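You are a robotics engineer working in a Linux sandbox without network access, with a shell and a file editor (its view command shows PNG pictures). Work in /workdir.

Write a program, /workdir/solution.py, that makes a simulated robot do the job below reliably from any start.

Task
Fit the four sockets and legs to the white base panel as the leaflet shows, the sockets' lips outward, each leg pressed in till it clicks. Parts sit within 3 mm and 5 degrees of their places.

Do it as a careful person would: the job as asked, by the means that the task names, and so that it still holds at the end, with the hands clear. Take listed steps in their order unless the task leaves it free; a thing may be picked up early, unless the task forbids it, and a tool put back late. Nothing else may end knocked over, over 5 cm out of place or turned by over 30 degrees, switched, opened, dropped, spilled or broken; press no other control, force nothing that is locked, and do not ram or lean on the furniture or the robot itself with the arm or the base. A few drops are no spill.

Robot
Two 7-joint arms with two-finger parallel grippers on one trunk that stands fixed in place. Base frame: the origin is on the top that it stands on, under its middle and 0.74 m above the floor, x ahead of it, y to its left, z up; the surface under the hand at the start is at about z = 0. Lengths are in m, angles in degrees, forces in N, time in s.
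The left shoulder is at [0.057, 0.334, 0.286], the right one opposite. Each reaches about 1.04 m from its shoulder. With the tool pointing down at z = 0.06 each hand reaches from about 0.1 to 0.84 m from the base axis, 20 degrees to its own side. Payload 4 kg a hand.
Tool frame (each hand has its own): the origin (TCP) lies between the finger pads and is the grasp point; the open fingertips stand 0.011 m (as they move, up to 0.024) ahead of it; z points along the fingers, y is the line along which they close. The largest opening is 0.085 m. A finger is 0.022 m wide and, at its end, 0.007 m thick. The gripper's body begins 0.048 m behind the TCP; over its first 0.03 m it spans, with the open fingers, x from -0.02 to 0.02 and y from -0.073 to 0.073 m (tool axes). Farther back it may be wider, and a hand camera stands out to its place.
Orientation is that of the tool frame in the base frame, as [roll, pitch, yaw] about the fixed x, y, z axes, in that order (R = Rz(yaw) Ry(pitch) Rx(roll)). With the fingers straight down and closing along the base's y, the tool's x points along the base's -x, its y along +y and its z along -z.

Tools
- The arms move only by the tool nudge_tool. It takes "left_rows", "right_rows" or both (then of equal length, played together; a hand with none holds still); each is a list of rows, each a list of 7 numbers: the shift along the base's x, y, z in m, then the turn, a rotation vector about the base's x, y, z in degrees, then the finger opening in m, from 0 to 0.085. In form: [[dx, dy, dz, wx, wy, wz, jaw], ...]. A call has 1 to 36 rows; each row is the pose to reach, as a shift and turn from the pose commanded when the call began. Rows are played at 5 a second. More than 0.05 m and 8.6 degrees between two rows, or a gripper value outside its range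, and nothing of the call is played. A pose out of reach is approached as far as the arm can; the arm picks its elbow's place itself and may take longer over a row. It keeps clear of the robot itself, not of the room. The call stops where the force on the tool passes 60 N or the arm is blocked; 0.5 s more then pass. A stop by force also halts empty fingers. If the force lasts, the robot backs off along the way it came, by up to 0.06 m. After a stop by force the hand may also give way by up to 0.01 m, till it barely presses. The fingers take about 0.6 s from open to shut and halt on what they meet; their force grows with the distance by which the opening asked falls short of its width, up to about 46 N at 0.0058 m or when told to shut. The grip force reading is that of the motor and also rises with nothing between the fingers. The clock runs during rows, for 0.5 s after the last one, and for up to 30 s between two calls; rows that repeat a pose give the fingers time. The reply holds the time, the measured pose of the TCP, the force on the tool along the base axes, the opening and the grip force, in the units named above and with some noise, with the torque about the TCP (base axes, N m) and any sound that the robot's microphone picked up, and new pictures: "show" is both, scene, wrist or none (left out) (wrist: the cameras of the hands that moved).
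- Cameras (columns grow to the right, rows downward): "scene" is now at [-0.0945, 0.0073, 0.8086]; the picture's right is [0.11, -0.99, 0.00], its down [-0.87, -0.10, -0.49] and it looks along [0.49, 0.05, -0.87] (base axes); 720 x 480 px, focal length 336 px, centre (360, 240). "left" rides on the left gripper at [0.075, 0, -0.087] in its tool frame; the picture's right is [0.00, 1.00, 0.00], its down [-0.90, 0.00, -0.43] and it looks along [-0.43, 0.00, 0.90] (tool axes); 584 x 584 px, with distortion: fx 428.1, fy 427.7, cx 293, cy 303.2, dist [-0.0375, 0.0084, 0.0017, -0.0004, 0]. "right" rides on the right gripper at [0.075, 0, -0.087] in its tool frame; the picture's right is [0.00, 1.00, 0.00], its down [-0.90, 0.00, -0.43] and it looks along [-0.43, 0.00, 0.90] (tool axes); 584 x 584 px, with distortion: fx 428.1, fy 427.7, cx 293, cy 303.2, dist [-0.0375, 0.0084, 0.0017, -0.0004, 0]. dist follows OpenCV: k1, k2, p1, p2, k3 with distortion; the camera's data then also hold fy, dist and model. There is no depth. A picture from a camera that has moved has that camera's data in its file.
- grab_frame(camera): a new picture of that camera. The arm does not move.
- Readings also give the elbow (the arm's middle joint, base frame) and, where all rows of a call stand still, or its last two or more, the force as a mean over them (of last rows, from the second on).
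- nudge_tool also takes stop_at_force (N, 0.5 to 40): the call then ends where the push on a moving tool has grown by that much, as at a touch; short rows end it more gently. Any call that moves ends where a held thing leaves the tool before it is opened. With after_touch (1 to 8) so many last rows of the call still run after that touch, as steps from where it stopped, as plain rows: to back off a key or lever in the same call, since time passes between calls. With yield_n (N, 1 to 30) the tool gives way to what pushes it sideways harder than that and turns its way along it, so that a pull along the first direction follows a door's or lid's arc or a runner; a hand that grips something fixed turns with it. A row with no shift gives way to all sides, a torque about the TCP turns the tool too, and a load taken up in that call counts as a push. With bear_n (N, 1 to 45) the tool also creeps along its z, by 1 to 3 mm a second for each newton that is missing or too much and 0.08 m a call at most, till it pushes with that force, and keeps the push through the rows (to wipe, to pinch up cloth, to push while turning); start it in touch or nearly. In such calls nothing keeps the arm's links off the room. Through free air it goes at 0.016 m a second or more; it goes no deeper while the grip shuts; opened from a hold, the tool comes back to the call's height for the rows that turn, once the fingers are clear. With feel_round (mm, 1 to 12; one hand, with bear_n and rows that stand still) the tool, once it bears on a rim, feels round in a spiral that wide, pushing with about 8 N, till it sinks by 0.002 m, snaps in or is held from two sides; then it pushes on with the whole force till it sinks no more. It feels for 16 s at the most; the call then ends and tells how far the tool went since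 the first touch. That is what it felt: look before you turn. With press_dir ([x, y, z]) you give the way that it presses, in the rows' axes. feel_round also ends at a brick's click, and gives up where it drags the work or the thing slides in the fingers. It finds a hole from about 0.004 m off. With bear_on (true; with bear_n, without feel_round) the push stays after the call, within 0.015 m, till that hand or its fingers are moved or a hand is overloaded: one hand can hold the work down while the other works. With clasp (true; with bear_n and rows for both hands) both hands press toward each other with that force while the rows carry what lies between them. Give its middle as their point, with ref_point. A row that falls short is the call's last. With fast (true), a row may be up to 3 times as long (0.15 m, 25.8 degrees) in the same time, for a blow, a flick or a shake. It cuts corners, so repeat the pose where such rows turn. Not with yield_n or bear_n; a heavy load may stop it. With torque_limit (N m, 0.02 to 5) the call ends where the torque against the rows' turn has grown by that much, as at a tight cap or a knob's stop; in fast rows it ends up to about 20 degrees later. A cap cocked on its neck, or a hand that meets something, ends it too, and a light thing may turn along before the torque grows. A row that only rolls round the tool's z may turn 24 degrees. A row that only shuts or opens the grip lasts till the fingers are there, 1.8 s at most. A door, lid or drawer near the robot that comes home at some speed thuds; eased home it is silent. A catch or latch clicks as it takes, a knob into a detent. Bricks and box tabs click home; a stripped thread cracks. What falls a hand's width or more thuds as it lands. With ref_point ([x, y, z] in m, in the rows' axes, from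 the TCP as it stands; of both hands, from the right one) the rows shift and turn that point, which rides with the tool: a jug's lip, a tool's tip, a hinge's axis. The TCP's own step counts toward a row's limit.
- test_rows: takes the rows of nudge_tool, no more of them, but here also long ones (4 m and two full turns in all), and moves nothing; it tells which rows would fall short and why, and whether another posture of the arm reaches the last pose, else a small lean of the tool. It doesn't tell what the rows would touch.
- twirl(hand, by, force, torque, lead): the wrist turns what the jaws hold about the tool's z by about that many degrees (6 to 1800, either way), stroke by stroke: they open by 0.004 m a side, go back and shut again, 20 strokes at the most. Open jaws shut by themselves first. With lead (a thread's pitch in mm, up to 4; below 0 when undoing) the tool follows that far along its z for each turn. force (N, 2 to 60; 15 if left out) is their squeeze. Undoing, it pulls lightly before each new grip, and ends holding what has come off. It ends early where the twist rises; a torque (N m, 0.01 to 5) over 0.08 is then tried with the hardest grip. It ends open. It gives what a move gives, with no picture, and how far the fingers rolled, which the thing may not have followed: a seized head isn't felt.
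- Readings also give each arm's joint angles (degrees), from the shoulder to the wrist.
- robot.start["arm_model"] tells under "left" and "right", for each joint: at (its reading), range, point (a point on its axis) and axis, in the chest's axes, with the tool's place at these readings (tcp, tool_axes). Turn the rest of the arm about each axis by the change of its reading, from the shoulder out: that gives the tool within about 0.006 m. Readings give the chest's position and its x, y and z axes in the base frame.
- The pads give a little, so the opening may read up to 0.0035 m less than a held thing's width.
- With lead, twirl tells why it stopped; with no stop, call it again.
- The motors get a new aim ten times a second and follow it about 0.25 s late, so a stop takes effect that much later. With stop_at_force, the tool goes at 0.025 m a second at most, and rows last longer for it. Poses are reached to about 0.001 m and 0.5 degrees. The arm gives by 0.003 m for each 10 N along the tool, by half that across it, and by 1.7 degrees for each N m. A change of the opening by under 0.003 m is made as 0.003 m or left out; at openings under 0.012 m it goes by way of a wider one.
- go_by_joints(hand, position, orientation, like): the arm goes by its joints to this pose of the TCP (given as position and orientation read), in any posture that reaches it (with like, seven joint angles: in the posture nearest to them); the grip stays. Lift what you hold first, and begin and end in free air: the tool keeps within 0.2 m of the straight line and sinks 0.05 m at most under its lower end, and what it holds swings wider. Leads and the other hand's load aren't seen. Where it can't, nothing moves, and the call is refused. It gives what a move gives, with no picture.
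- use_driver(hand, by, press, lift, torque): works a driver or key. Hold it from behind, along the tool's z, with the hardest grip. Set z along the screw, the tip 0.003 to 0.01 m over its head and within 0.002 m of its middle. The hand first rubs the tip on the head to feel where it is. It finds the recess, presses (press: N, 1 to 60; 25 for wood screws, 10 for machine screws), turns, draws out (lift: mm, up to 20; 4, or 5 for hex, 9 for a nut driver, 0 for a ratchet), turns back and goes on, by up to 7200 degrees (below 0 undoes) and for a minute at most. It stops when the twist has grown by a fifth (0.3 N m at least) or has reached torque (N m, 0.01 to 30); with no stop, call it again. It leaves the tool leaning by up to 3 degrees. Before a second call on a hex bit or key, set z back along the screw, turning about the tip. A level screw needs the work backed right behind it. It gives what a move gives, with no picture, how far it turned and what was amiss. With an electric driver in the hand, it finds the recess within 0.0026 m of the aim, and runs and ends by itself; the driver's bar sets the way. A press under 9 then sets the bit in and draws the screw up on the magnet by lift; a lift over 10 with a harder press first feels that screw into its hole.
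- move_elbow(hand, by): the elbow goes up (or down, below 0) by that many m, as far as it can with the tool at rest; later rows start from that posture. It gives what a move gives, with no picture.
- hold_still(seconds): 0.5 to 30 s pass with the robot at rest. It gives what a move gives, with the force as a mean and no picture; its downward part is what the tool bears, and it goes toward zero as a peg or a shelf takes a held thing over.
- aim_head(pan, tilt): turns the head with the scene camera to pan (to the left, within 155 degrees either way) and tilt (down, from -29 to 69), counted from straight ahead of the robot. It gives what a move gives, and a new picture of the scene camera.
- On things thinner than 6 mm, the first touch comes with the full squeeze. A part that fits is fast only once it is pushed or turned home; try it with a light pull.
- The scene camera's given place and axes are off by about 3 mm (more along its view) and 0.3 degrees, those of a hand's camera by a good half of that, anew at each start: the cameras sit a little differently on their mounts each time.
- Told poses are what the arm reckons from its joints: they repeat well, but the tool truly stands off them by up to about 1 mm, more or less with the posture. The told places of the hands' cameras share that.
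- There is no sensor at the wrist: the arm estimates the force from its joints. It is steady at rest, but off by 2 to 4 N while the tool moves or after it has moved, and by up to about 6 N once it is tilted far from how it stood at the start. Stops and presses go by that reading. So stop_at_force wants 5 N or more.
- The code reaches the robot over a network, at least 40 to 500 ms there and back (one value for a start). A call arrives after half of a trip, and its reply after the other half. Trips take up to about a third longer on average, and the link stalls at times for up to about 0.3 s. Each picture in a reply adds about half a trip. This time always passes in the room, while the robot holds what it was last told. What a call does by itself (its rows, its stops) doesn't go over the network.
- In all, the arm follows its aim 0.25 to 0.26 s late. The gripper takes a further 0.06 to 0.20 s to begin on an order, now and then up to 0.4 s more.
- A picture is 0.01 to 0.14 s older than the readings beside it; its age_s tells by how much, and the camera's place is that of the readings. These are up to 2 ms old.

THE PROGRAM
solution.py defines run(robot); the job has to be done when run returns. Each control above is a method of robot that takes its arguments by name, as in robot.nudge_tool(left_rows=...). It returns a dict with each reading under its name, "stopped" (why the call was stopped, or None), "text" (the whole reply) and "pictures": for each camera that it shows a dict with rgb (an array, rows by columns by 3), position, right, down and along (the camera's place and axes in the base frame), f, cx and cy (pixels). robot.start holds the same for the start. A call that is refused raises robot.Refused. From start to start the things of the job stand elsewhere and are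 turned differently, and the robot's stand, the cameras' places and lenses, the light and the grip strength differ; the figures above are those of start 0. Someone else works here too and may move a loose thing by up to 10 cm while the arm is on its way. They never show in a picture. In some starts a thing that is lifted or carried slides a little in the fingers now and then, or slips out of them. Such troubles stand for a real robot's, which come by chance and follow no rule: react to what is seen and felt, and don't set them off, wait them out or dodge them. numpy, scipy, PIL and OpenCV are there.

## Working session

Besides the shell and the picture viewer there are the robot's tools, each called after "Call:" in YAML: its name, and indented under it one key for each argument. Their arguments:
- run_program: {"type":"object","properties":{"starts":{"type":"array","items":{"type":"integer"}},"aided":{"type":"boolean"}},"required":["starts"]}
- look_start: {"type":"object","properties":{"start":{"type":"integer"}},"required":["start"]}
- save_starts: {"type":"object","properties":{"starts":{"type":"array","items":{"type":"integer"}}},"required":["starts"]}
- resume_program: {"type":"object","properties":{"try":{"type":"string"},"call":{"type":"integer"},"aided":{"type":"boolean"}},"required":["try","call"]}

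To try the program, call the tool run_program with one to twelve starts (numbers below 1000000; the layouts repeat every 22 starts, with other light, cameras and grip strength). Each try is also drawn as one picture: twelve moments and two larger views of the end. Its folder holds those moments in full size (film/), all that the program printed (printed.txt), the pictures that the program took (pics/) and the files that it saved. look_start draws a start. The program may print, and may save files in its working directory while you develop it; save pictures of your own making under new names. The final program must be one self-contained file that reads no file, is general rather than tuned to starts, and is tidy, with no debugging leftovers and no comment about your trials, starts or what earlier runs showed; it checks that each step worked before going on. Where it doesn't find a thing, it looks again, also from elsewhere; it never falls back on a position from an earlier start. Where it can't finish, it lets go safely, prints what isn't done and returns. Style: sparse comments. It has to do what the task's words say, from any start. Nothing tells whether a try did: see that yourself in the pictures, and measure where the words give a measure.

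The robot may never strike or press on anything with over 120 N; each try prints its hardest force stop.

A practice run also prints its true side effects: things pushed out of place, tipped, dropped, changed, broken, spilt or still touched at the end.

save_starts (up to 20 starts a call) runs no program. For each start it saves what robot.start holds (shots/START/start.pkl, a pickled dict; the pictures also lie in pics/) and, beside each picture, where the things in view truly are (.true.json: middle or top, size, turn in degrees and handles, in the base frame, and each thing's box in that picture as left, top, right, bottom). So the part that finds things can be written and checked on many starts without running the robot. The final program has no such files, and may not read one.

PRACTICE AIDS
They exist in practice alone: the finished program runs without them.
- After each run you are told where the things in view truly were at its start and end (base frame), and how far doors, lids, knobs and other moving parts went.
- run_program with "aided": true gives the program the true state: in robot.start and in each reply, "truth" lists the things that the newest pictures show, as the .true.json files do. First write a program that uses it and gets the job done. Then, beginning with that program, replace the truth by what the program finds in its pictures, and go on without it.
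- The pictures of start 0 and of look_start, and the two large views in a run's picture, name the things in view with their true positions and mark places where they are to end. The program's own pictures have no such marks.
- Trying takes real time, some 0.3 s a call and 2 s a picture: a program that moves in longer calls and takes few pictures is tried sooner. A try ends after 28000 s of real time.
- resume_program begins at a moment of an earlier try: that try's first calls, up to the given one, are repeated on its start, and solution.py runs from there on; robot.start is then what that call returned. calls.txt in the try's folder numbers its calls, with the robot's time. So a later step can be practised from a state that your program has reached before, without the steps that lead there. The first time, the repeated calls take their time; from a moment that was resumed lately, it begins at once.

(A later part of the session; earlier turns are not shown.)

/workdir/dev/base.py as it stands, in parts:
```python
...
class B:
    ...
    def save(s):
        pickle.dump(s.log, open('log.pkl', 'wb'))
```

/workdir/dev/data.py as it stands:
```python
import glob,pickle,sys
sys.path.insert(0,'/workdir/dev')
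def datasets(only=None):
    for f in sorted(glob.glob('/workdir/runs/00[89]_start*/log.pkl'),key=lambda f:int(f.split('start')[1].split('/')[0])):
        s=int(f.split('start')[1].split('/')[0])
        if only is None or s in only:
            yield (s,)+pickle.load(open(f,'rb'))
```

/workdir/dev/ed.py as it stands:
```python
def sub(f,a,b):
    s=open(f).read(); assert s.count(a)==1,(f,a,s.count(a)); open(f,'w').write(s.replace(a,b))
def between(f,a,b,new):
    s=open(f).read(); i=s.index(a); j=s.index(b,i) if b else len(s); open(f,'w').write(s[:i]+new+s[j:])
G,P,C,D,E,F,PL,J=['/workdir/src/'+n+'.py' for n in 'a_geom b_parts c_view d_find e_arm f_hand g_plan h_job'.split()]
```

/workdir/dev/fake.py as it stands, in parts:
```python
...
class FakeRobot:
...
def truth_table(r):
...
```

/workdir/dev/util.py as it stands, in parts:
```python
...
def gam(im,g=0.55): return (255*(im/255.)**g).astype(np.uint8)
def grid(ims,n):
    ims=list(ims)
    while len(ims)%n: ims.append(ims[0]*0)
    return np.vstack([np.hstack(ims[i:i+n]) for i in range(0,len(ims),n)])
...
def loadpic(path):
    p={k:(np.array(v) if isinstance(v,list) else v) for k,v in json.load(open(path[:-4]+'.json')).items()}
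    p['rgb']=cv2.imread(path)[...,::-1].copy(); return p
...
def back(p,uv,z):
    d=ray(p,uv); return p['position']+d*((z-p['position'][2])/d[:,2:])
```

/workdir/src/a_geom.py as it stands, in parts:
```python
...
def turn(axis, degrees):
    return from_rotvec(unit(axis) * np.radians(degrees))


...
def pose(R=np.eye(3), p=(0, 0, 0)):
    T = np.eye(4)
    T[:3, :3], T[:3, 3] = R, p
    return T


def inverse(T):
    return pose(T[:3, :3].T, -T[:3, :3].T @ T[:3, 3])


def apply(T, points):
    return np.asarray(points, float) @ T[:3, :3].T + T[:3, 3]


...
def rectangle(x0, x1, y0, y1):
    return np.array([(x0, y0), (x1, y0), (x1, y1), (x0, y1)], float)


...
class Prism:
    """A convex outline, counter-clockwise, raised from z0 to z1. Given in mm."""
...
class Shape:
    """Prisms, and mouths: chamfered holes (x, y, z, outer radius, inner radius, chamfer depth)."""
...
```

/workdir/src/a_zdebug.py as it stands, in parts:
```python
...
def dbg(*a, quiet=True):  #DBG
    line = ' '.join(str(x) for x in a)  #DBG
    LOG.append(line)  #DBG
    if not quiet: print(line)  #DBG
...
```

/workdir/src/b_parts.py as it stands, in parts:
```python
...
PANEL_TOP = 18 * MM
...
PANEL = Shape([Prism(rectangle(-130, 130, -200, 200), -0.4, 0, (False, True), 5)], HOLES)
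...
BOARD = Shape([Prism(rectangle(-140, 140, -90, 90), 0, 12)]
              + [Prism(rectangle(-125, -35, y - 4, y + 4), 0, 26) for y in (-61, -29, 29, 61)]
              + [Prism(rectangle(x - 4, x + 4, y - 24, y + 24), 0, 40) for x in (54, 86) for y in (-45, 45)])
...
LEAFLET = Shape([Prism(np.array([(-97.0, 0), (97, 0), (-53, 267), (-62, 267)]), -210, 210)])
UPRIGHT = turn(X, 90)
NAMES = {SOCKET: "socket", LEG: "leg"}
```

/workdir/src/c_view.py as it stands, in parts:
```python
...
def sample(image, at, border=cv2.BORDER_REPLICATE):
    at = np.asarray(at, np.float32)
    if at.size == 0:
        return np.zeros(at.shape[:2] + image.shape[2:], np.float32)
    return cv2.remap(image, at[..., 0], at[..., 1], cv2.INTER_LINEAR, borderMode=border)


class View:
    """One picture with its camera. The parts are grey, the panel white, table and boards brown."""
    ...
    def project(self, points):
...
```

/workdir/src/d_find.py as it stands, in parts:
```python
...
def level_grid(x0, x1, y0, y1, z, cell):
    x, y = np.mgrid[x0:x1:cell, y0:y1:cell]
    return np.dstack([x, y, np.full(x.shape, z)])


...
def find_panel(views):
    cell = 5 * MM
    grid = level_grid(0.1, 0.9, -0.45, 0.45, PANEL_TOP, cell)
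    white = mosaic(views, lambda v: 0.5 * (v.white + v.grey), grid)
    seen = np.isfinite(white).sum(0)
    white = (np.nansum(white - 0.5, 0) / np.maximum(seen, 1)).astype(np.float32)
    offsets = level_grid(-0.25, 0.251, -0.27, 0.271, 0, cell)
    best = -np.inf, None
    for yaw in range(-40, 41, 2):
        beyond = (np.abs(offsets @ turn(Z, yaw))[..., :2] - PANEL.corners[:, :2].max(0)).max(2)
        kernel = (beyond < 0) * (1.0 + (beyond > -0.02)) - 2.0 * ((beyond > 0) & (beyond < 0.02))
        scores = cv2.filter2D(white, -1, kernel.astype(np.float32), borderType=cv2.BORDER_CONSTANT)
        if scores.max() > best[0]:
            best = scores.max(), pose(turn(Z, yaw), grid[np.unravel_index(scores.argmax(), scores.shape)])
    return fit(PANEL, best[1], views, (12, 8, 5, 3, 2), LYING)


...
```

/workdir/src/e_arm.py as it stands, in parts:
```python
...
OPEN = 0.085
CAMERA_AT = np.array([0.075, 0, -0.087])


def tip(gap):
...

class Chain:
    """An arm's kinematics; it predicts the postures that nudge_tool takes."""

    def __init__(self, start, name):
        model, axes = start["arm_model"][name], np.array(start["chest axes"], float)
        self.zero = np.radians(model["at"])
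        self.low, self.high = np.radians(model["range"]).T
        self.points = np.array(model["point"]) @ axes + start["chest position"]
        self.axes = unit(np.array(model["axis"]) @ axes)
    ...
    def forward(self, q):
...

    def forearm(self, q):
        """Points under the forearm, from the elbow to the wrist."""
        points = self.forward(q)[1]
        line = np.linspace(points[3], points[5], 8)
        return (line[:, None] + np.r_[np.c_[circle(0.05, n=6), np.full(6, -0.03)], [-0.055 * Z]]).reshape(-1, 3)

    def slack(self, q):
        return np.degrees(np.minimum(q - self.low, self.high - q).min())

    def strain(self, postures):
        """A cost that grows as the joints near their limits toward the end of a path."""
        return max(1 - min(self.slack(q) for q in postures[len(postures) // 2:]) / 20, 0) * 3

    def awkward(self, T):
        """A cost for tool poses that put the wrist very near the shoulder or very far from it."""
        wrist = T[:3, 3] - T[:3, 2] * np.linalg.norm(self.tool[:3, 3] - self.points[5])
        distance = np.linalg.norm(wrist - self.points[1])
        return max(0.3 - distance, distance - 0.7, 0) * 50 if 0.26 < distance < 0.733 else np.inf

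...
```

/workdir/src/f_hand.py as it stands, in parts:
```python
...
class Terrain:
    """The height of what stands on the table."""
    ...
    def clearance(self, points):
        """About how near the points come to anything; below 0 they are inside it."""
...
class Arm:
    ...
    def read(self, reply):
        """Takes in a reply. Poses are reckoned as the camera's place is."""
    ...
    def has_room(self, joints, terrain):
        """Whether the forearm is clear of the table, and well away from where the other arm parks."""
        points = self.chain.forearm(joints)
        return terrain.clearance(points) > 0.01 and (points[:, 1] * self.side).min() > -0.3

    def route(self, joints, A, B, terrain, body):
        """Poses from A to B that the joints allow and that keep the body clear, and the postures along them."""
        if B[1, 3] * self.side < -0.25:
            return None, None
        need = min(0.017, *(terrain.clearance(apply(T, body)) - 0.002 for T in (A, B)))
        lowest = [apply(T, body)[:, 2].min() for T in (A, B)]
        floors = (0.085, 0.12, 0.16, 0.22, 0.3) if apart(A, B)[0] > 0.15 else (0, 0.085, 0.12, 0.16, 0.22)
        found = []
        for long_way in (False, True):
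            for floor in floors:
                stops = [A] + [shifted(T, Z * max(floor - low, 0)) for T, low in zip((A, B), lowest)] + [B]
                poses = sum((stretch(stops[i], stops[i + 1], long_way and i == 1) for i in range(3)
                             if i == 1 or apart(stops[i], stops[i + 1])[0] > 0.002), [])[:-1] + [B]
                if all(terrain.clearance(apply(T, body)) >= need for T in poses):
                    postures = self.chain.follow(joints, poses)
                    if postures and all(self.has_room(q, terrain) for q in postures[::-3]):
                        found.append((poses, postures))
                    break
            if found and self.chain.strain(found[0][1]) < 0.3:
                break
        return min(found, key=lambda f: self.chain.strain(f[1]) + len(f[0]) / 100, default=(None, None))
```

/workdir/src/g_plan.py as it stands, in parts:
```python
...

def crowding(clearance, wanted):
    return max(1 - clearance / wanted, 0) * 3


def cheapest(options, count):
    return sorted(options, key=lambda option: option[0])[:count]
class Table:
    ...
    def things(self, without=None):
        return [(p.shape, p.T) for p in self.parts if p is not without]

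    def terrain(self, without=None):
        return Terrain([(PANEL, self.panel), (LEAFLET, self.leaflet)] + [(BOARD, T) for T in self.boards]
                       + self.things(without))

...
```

```bash
cd /workdir && cat > dev/t_elbow.py <<'E'
exec(open('/workdir/dev/lib.py').read()); exec(open('/workdir/dev/fake.py').read())
import os
r=FakeRobot(544); t=truth_table(r)
for th in r.truth: print(th['name'],np.round(th['centre'],3),np.round(th['size'],3),th.get('yaw'))
c=Chain(r.start,'left')
for q in ([-60,103,-76,113,1,25,109],[-60,104,-75,112,1,25,109],[-60,106,-73,110,3,27,111],[-67,104,-72,109,4,35,110]):
    print(c.forward(np.radians(q))[1][[1,3,5]].round(3).tolist())
rows=[]
for f in sorted(glob.glob('/workdir/runs/*/dbg.txt')):
    n=int(f.split('start')[1].split('/')[0])
    if not os.path.exists(f'/workdir/shots/{n}/start.pkl'): n%=22
    if not os.path.exists(f'/workdir/shots/{n}/start.pkl'): continue
    r=FakeRobot(n); t=truth_table(r); ch={'l':Chain(r.start,'left'),'r':Chain(r.start,'right')}
    best=[]
    for l in open(f):
        m=re.match(r'  ([lr]) t.* q \[([^\]]*)\]',l)
        if m:
            q=[float(x) for x in re.findall(r'-?\d+\.?\d*',m[2])]
            if len(q)==7:
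                P=ch[m[1]].forward(np.radians(q))[1]; best.append((P[3,2],m[1],P[3].round(3),q,apply(inverse(t.leaflet),P[3]).round(3)))
    if best: rows.append((min(best,key=lambda b:b[0]),f.split('/')[3]))
for b,f in sorted(rows,key=lambda x:x[0][0])[:20]: print(f,b[1:])
E
python3 dev/t_elbow.py
```

```text
cabinet base panel [ 0.574 -0.019  0.009] [0.4   0.26  0.018] 89.0
leg socket [ 0.592 -0.518  0.021] [0.091 0.058 0.042] -49.0
leg socket [ 0.483 -0.396  0.035] [0.091 0.058 0.042] -136.0
leg socket [0.542 0.21  0.025] [0.091 0.058 0.042] 153.0
leg socket [0.431 0.273 0.021] [0.091 0.058 0.042] -93.0
plinth leg [ 0.613 -0.422  0.041] [0.053 0.053 0.105] 79.0
plinth leg [ 0.63  -0.333  0.041] [0.053 0.053 0.105] 79.0
plinth leg [0.665 0.275 0.041] [0.053 0.053 0.105] 89.0
plinth leg [0.666 0.365 0.041] [0.053 0.053 0.105] 89.0
leg parts board [ 0.553 -0.365  0.02 ] [0.18 0.28 0.04] 79.0
leg parts board [0.596 0.321 0.02 ] [0.18 0.28 0.04] 89.0
leg leaflet [ 0.247 -0.017  0.133] [0.42  0.193 0.265] 100.0
[[0.055, 0.333, 0.286], [0.257, 0.691, 0.197], [0.434, 0.434, 0.163]]
[[0.055, 0.333, 0.286], [0.256, 0.69, 0.19], [0.436, 0.435, 0.151]]
[[0.055, 0.333, 0.286], [0.255, 0.687, 0.176], [0.438, 0.436, 0.128]]
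[[0.055, 0.332, 0.286], [0.211, 0.711, 0.19], [0.426, 0.489, 0.132]]
019_start2 ('l', array([0.288, 0.661, 0.162]), [-54.0, 108.0, -76.0, 121.0, 28.0, -1.0, 67.0], array([ 0.073,  0.162, -0.676]))
023_start544 ('l', array([0.255, 0.687, 0.176]), [-60.0, 106.0, -73.0, 110.0, 3.0, 27.0, 111.0], array([ 0.13 ,  0.176, -0.692]))
018_start16 ('l', array([0.325, 0.64 , 0.183]), [-48.0, 105.0, -78.0, 91.0, -12.0, 24.0, 120.0], array([ 0.191,  0.183, -0.634]))
013_start0 ('l', array([0.407, 0.551, 0.197]), [-31.0, 103.0, -85.0, 74.0, 18.0, 98.0, 98.0], array([ 0.254,  0.197, -0.532]))
018_start17 ('l', array([0.221, 0.714, 0.226]), [-66.0, 99.0, -71.0, 119.0, 26.0, 31.0, 89.0], array([ 0.068,  0.226, -0.687]))
019_start3 ('l', array([0.315, 0.661, 0.233]), [-51.0, 98.0, -78.0, 68.0, 7.0, 95.0, 119.0], array([ 0.135,  0.233, -0.656]))
019_start7 ('r', array([ 0.332, -0.648,  0.241]), [-48.0, 97.0, -76.0, 114.0, 43.0, 25.0, 64.0], array([0.177, 0.241, 0.634]))
023_start539 ('l', array([0.268, 0.695, 0.255]), [-59.0, 95.0, -74.0, 116.0, 24.0, 9.0, 78.0], array([ 0.132,  0.255, -0.695]))
019_start1 ('l', array([0.446, 0.496, 0.27 ]), [-22.0, 93.0, -71.0, 75.0, 13.0, 62.0, 101.0], array([ 0.291,  0.27 , -0.494]))
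018_start18 ('r', array([ 0.268, -0.696,  0.27 ]), [-59.0, 93.0, -73.0, 117.0, 4.0, 6.0, 98.0], array([0.055, 0.27 , 0.688]))
015_start8 ('r', array([ 0.274, -0.692,  0.27 ]), [-58.0, 93.0, -73.0, 117.0, 10.0, 5.0, 91.0], array([0.149, 0.27 , 0.661]))
023_start554 ('l', array([0.256, 0.703, 0.277]), [-61.0, 92.0, -72.0, 118.0, -4.0, 5.0, 106.0], array([ 0.103,  0.277, -0.723]))
019_start4 ('l', array([0.262, 0.699, 0.277]), [-60.0, 92.0, -71.0, 119.0, -18.0, 4.0, 120.0], array([ 0.109,  0.277, -0.719]))
018_start22 ('r', array([ 0.275, -0.692,  0.277]), [-58.0, 92.0, -72.0, 116.0, -2.0, 6.0, 103.0], array([0.078, 0.277, 0.706]))
018_start19 ('r', array([ 0.268, -0.696,  0.284]), [-59.0, 91.0, -72.0, 109.0, 1.0, 18.0, 101.0], array([0.053, 0.284, 0.709]))
018_start20 ('r', array([ 0.268, -0.696,  0.285]), [-59.0, 91.0, -71.0, 117.0, -16.0, 7.0, 118.0], array([0.07 , 0.285, 0.727]))
023_start524 ('r', array([ 0.275, -0.692,  0.292]), [-58.0, 90.0, -70.0, 117.0, -19.0, 7.0, 121.0], array([0.062, 0.292, 0.684]))
017_start12 ('l', array([0.262, 0.699, 0.292]), [-60.0, 90.0, -74.0, 112.0, 33.0, 12.0, 66.0], array([ 0.111,  0.292, -0.672]))
016_start8 ('r', array([ 0.281, -0.688,  0.292]), [-57.0, 90.0, -72.0, 120.0, 23.0, 0.0, 77.0], array([0.155, 0.292, 0.657]))
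017_start13 ('l', array([0.287, 0.684, 0.299]), [-56.0, 89.0, -70.0, 111.0, -8.0, 17.0, 110.0], array([ 0.149,  0.299, -0.707]))
```

View /workdir/runs/023_start544/film.png

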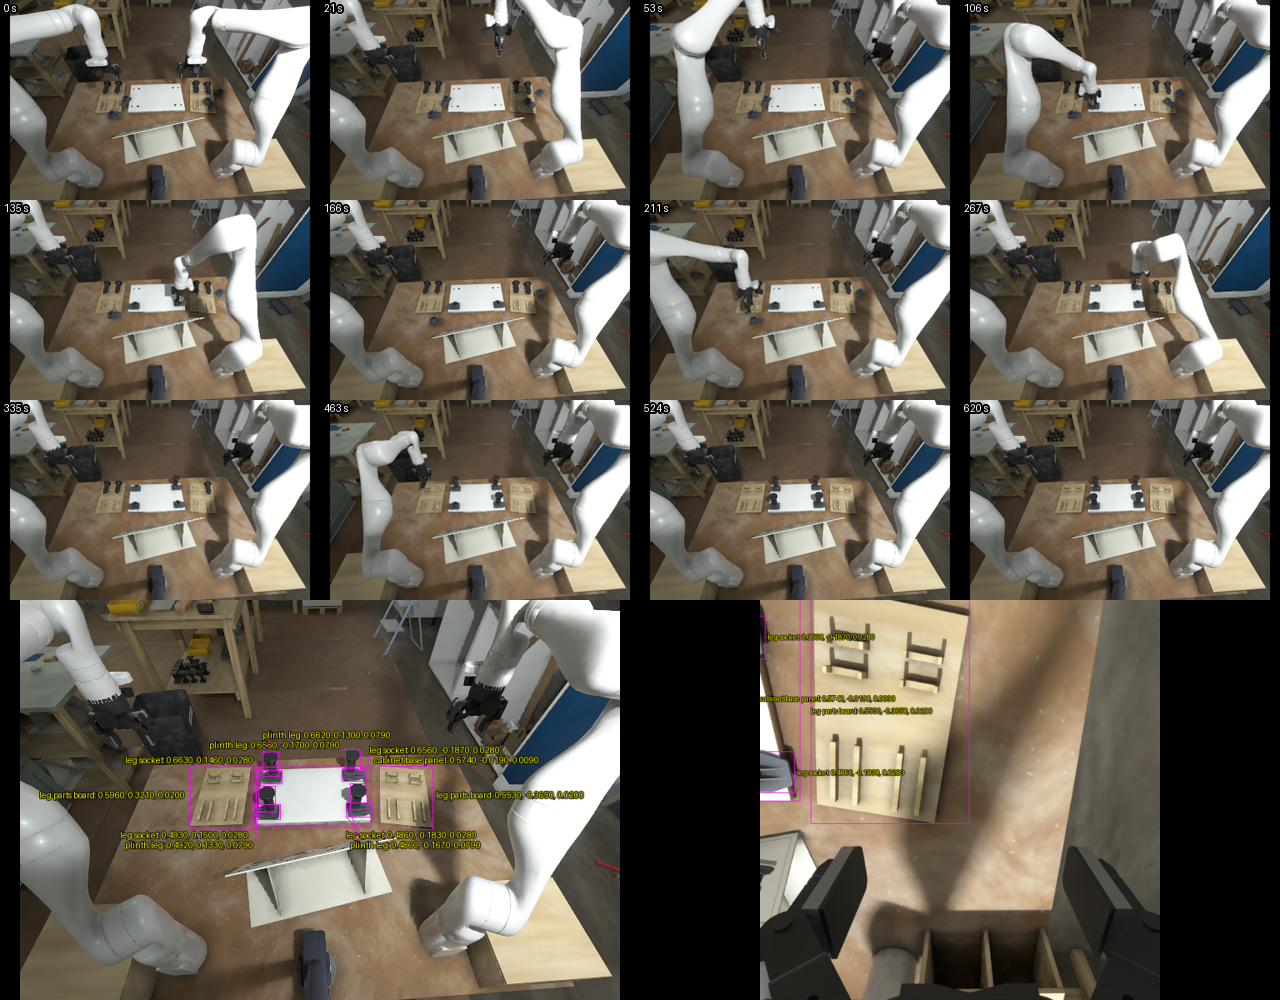

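```bash
cd /workdir && ls runs/023_start544/film runs/023_start544/pics | head -30; cat dev/util.py | head -40; python3 - <<'E'
import cv2,numpy as np
ims=[cv2.imread(f'/workdir/shots/{n}/pics/000_scene.png') for n in (544,0,2,505,511,533)]
ims=[(255*(i/255.)**.7).astype('uint8') for i in ims]
cv2.imwrite('/workdir/v/a.png',np.vstack([np.hstack(ims[i:i+2]) for i in (0,2,4)]))
E
```

```text
runs/023_start544/film:
00_0s.png
01_21s.png
02_53s.png
03_106s.png
04_135s.png
05_166s.png
06_211s.png
07_267s.png
08_335s.png
09_463s.png
10_524s.png
11_620s.png

runs/023_start544/pics:
000_left.json
000_left.png
000_right.json
000_right.png
000_scene.json
000_scene.png
007_scene.json
007_scene.png
008_right.json
008_right.png
009_right.json
009_right.png
011_right.json
011_right.png
012_right.json
import pickle,cv2,json,numpy as np
from scipy.spatial.transform import Rotation as Rot
def proj(p,X):
    X=np.atleast_2d(X)-p['position']
    x=X@p['right']/(X@p['along']); y=X@p['down']/(X@p['along'])
    if 'dist' in p:
        k1,k2,p1,p2,k3=p['dist']; r=x*x+y*y; g=1+r*(k1+r*(k2+r*k3))
        x,y=x*g+2*p1*x*y+p2*(r+2*x*x), y*g+p1*(r+2*y*y)+2*p2*x*y
    return np.c_[p['cx']+p['f']*x,p['cy']+p.get('fy',p['f'])*y]
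def gam(im,g=0.55): return (255*(im/255.)**g).astype(np.uint8)
def grid(ims,n):
    ims=list(ims)
    while len(ims)%n: ims.append(ims[0]*0)
    return np.vstack([np.hstack(ims[i:i+n]) for i in range(0,len(ims),n)])
def crop(im,c,h,s):
    M=np.array([[s,0,-(c[0]-h)*s],[0,s,-(c[1]-h)*s]],float)
    return cv2.warpAffine(im,M,(int(2*h*s),)*2,flags=cv2.INTER_CUBIC)
def save(n,im): cv2.imwrite('/workdir/v/'+n,np.ascontiguousarray(im[...,::-1]) if im.ndim==3 else im)
def loadpic(path):
    p={k:(np.array(v) if isinstance(v,list) else v) for k,v in json.load(open(path[:-4]+'.json')).items()}
    p['rgb']=cv2.imread(path)[...,::-1].copy(); return p
def ray(p,uv):
    uv=np.atleast_2d(np.array(uv,float))
    K=np.array([[p['f'],0,p['cx']],[0,p.get('fy',p['f']),p['cy']],[0,0,1]])
    n=cv2.undistortPoints(uv[:,None],K,np.array(p.get('dist',np.zeros(5)),float))[:,0]
    return n[:,:1]*p['right']+n[:,1:]*p['down']+p['along']
def back(p,uv,z):
    d=ray(p,uv); return p['position']+d*((z-p['position'][2])/d[:,2:])
```

View /workdir/v/a.png

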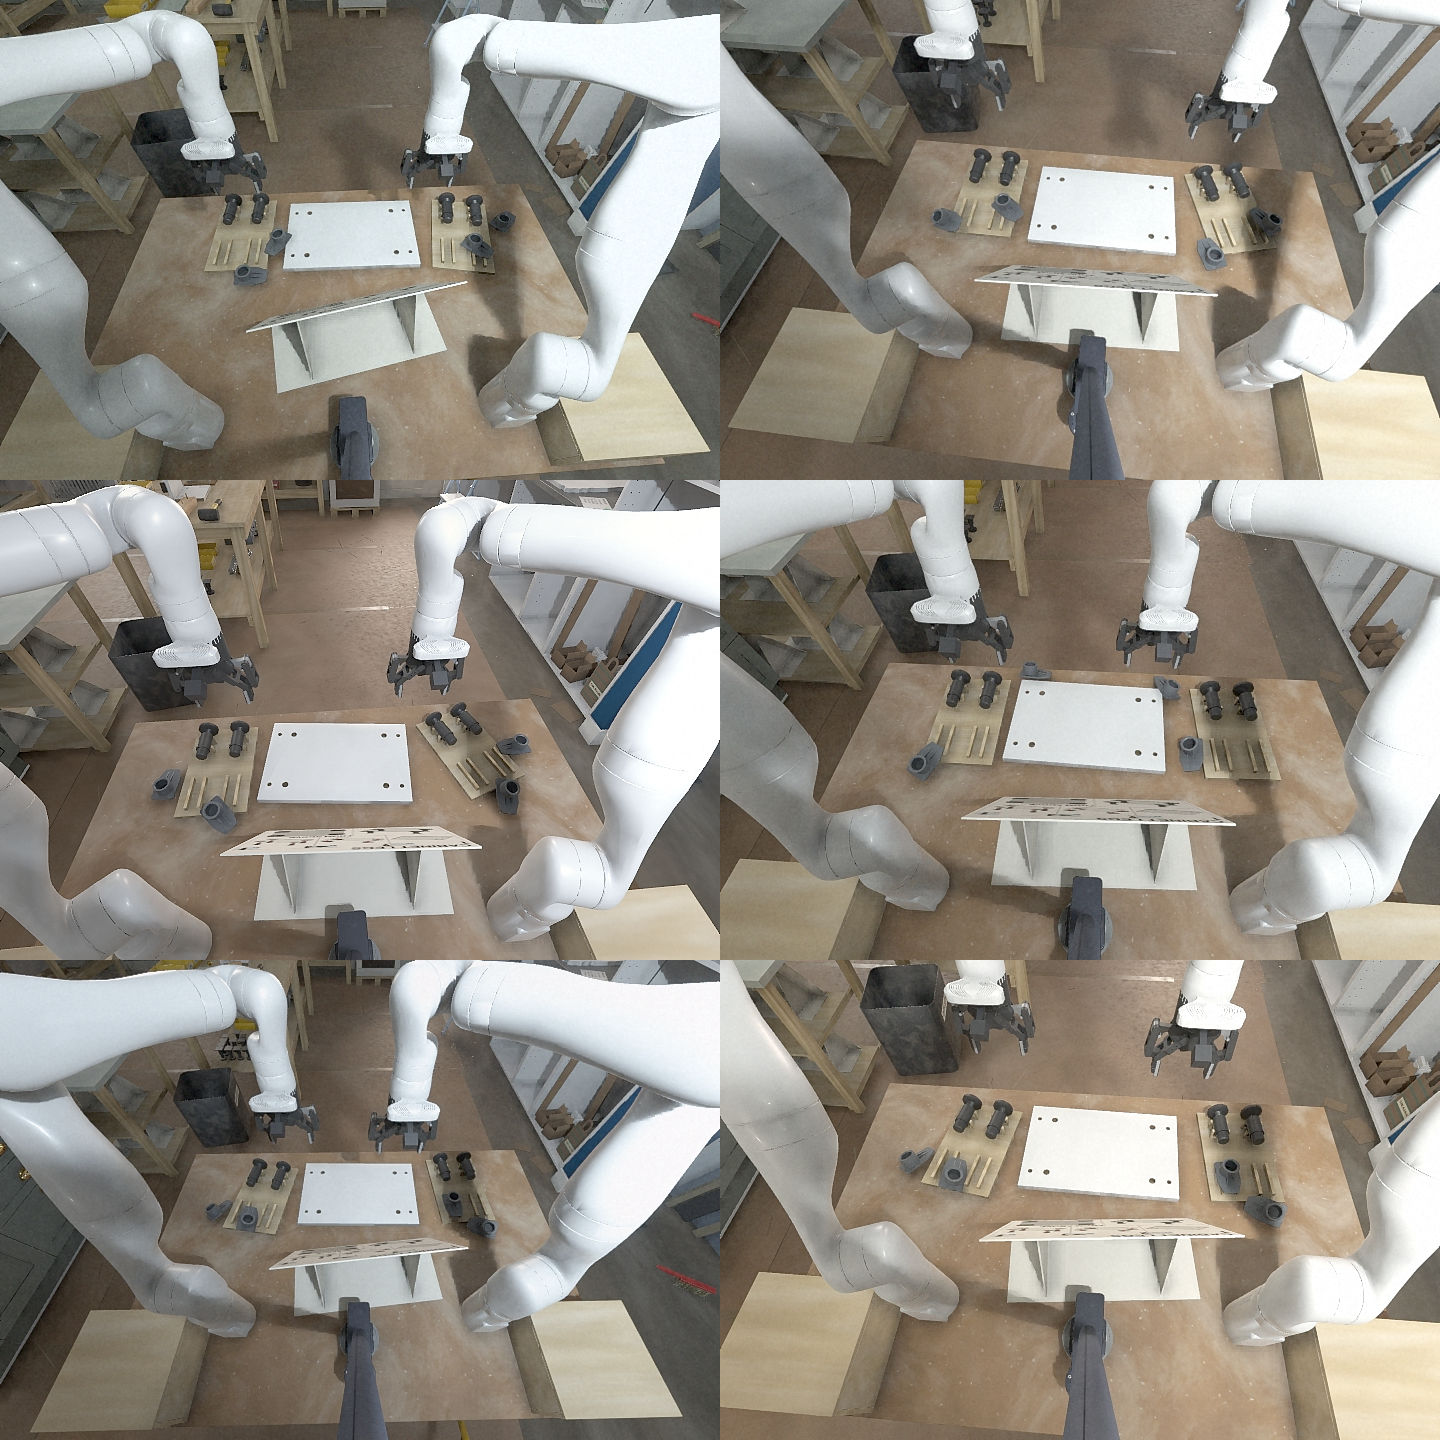

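```bash
cd /workdir && cat > dev/t_box.py <<'E'
exec(open('/workdir/dev/lib.py').read()); exec(open('/workdir/dev/fake.py').read())
p=loadpic('/workdir/shots/511/pics/000_scene.png')
print(back(p,[(190,462),(207,375),(540,460),(518,360)],0))
for z in (.1,.12,.14,.16,.18): print(z,back(p,[(160,464),(30,470),(90,351),(566,458),(681,455),(622,341),(532,341)],z)[:,:2].round(3).tolist())
# ortho mosaics at the top's height for several starts
ims=[]
for n in range(500,522):
    p=loadpic(f'/workdir/shots/{n}/pics/000_scene.png'); v=View(p)
    g=level_grid(-.1,.45,-.9,.9,.14,.003)[::-1,::-1]
    im=gam(sample(v.rgb,v.project(g),cv2.BORDER_CONSTANT).clip(0,255),.7)
    for x in (0.1,.2,.3): cv2.line(im,(0,int((.45-x)/.003)),(599,int((.45-x)/.003)),(255,0,0),1)
    for y in (-.7,-.5,.5,.7): cv2.line(im,(int((.9-y)/.003),0),(int((.9-y)/.003),183),(255,0,0),1)
    cv2.putText(im,str(n),(280,20),0,.6,(0,255,0),2); ims.append(im)
save('a.png',grid(ims,3))
E
python3 dev/t_box.py
```

```text
[[-0.159  0.394  0.   ]
 [ 0.024  0.408  0.   ]
 [-0.171 -0.419  0.   ]
 [ 0.045 -0.441  0.   ]]
0.1 [[-0.152, 0.406], [-0.156, 0.663], [0.07, 0.662], [-0.159, -0.422], [-0.159, -0.661], [0.067, -0.664], [0.072, -0.437]]
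0.12 [[-0.15, 0.394], [-0.154, 0.645], [0.065, 0.643], [-0.157, -0.41], [-0.157, -0.642], [0.063, -0.645], [0.067, -0.425]]
0.14 [[-0.149, 0.383], [-0.153, 0.626], [0.061, 0.625], [-0.155, -0.398], [-0.155, -0.624], [0.059, -0.627], [0.063, -0.413]]
0.16 [[-0.147, 0.371], [-0.151, 0.607], [0.057, 0.606], [-0.153, -0.387], [-0.153, -0.605], [0.054, -0.608], [0.058, -0.401]]
0.18 [[-0.145, 0.36], [-0.149, 0.589], [0.052, 0.587], [-0.151, -0.375], [-0.151, -0.587], [0.05, -0.59], [0.054, -0.389]]
```

View /workdir/v/a.png

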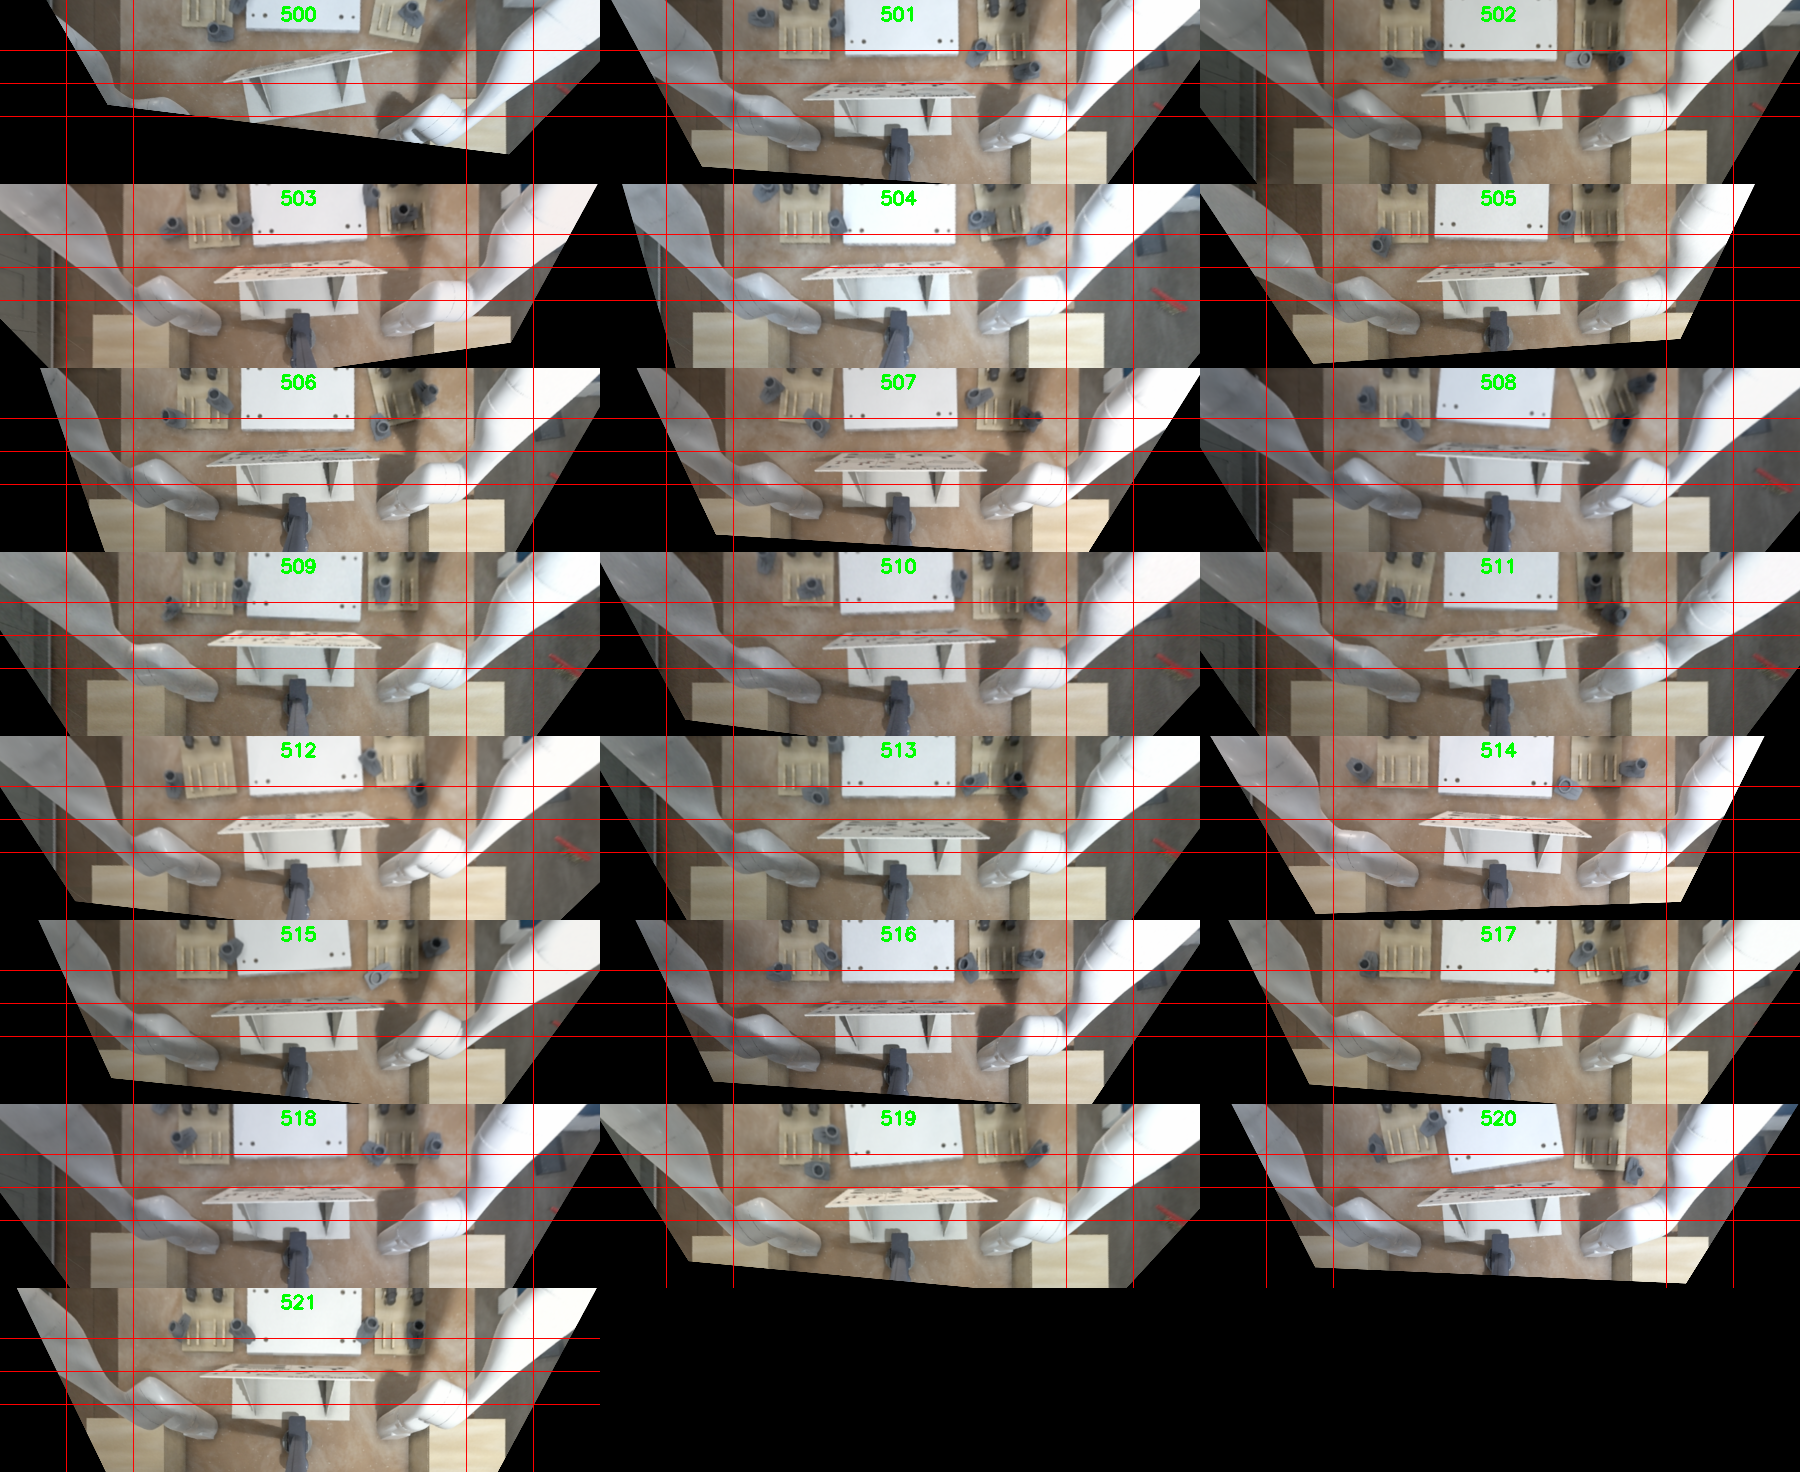

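```bash
cd /workdir && cp -r src dev/src_v5
python3 - <<'E'
exec(open('/workdir/dev/ed.py').read())
sub(E,'CAMERA_AT = np.array([0.075, 0, -0.087])\n','CAMERA_AT = np.array([0.075, 0, -0.087])\nLOWEST_ELBOW, FARTHEST_ACROSS = 0.25, 0.25\n')
sub(E,'''        """A cost that grows as the joints near their limits toward the end of a path."""
        return max(1 - min(self.slack(q) for q in postures[len(postures) // 2:]) / 20, 0) * 3
''','''        """A cost that grows as the joints near their limits, or the elbow sinks, toward the end of a path."""
        late = postures[len(postures) // 2:]
        return (crowding(min(self.slack(q) for q in late), 20)
                + crowding(min(self.elbow(q)[2] for q in late[::-3]) - LOWEST_ELBOW, 0.08))
''')
sub(E,'''    def forearm(self, q):''','''    def elbow(self, q):
        return self.forward(q)[1][3]

    def forearm(self, q):''')
sub(PL,'''def crowding(clearance, wanted):
    return max(1 - clearance / wanted, 0) * 3


''','')
sub(E,'''class Chain:''','''def crowding(clearance, wanted):
    return max(1 - clearance / wanted, 0) * 3


class Chain:''')
sub(E,'''        wrist = T[:3, 3] - T[:3, 2]''','''        if -T[1, 3] * np.sign(self.points[1, 1]) > FARTHEST_ACROSS - 0.01:
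            return np.inf
        wrist = T[:3, 3] - T[:3, 2]''')
sub(E,'''"""A cost for tool poses that put the wrist very near the shoulder or very far from it."""''','''"""A cost for tool poses far across the table, or with the wrist very near or far from the shoulder."""''')
sub(F,'''        """Whether the forearm is clear of the table, and well away from where the other arm parks."""
        points = self.chain.forearm(joints)
        return terrain.clearance(points) > 0.01 and (points[:, 1] * self.side).min() > -0.3
''','''        """Whether the arm is clear of the table, and well away from where the other arm parks."""
        points = self.chain.forearm(joints)
        return (terrain.clearance(points) > 0.01 and self.chain.elbow(joints)[2] > LOWEST_ELBOW
                and (points[:, 1] * self.side).min() > -FARTHEST_ACROSS - 0.05)
''')
sub(F,'if B[1, 3] * self.side < -0.25:','if B[1, 3] * self.side < -FARTHEST_ACROSS:')
sub(P,'''UPRIGHT = turn(X, 90)
''','''UPRIGHT = turn(X, 90)

# Room that is left to the shelves beside the robot, in the base frame.
SHELVES = Shape([Prism(rectangle(0, 190, y - 150, y + 150), 0, 130) for y in (-530, 530)])
''')
sub(PL,'''        return Terrain([(PANEL, self.panel), (LEAFLET, self.leaflet)] + [(BOARD, T) for T in self.boards]
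                       + self.things(without))''','''        return Terrain([(PANEL, self.panel), (LEAFLET, self.leaflet), (SHELVES, pose())]
                       + [(BOARD, T) for T in self.boards] + self.things(without))''')
sub(D,'grid = level_grid(0.1, 0.9, -0.45, 0.45, PANEL_TOP, cell)','grid = level_grid(0.24, 0.9, -0.45, 0.45, PANEL_TOP, cell)')
E
cat dev/t_legs.py; cat dev/t_scene.py; ls dev runs | head -120 | tr '\n' ' '
```

```text
exec(open('/workdir/dev/lib.py').read()); exec(open('/workdir/dev/fake.py').read())
def parked(t,arm): return pose(downward(0), (t.panel[0,3] - 0.04, 0.47 * arm.side, 0.32))
for n in eval(sys.argv[1]):
    r=FakeRobot(n)
    for sw in eval(sys.argv[2]):
        t=truth_table(r)
        for i in range(4): t.parts.append(Part(SOCKET,t.home(SOCKET,i),i))
        out=[]
        for name,side in (('left',1),('right',-1)):
            arm=Arm(r,name,side)
            q=arm.route(arm.joints,arm.aim,parked(t,arm),t.terrain(),arm.body(OPEN))[1][-1]
            q=swivel(arm.chain,q,sw*side)
            for k in range(2):
                set_arm(arm,q)
                legs=[p for p in t.parts if p.shape is LEG and p.seat is None and p.middle()[1]*side>0]
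                p=min(legs,key=lambda p:abs(p.middle()[1])); seat=[s for s in t.open_seats(p) if (s<2)==(side>0)][0]
                t0=time.time(); c,g=t.plan_fitting(arm,p,seat)
                out.append('%s%d %.1f'%(name[0],seat,c)+(' sl%.0f'%angle(g[:3,2],Z)+' h%d q6 %d q2 %d'%(t.notes[1][1]*side,t.notes[1][0][5],t.notes[1][0][1]) if g is not None else ''))
                p.seat=seat; p.T=t.home(LEG,seat)
        print(n,sw,' | '.join(out),flush=True)
exec(open('/workdir/dev/lib.py').read()); exec(open('/workdir/dev/fake.py').read())
rows=[]
for n in range(500,560):
    r=FakeRobot(n); t=truth_table(r); j=Job.__new__(Job); Table.__init__(j); j.read_scene(r.start)
    d=difference(j.panel,t.panel); e=difference(j.leaflet,t.leaflet) if t.leaflet is not None else np.zeros(6)
    st=[]
    for h in ('left','right'):
        v=View(r.start['pictures'][h]); raw=r.start['pictures'][h]['rgb'].astype(np.float32).mean(2)
        lap=np.abs(cv2.Laplacian(raw,cv2.CV_32F)); st+= [np.median(v.light),np.median(lap),np.nanmedian(v.blueness[100:330])]
    rows.append([n,np.linalg.norm(d[:2])*1e3,abs(np.degrees(d[5])),np.linalg.norm(e[:2])*1e3,abs(np.degrees(e[5]))]+st)
R=np.array(rows); np.set_printoptions(precision=2)
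print('max',R.max(0)); print('med',np.median(R,0)); print('min',R.min(0))
for c,name in ((1,'panel'),(3,'leaflet'),(6,'noise l'),(9,'noise r'),(7,'blue l'),(10,'blue r')): print(name,R[np.argsort(-R[:,c])[:4]][:,[0,c]].tolist())
for c,name in ((5,'dark l'),(8,'dark r'),(7,'brown l')): print(name,R[np.argsort(R[:,c])[:4]][:,[0,c]].round(2).tolist())
dev: around.sh base.py build.sh cases1.pkl cases2.pkl collect_tail.py data.py ed.py fake.py geo.py kin.py lib.py log.sh show.py src_v1 src_v5 stats.py surv.py t_box.py t_bp.py t_case.py t_cover.py t_elbow.py t_false.py t_find.py t_id.py t_id2.py t_legs.py t_plan.py t_scene.py t_why.py util.py  runs: 004_start0 005_start0 006_start0 007_start0 008_start0 008_start7 009_start10 009_start13 009_start14 009_start15 009_start16 009_start19 009_start2 009_start21 009_start3 009_start6 009_start8 009_start9 010_start0 011_start0 012_start0 013_start0 014_start0 015_start1 015_start10 015_start2 015_start3 015_start4 015_start5 015_start6 015_start7 015_start8 015_start9 016_start10 016_start5 016_start8 017_start11 017_start12 017_start13 017_start14 018_start15 018_start16 018_start17 018_start18 018_start19 018_start20 018_start21 018_start22 019_start1 019_start2 019_start3 019_start4 019_start6 019_start7 023_start508 023_start513 023_start524 023_start526 023_start527 023_start539 023_start544 023_start554 
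```

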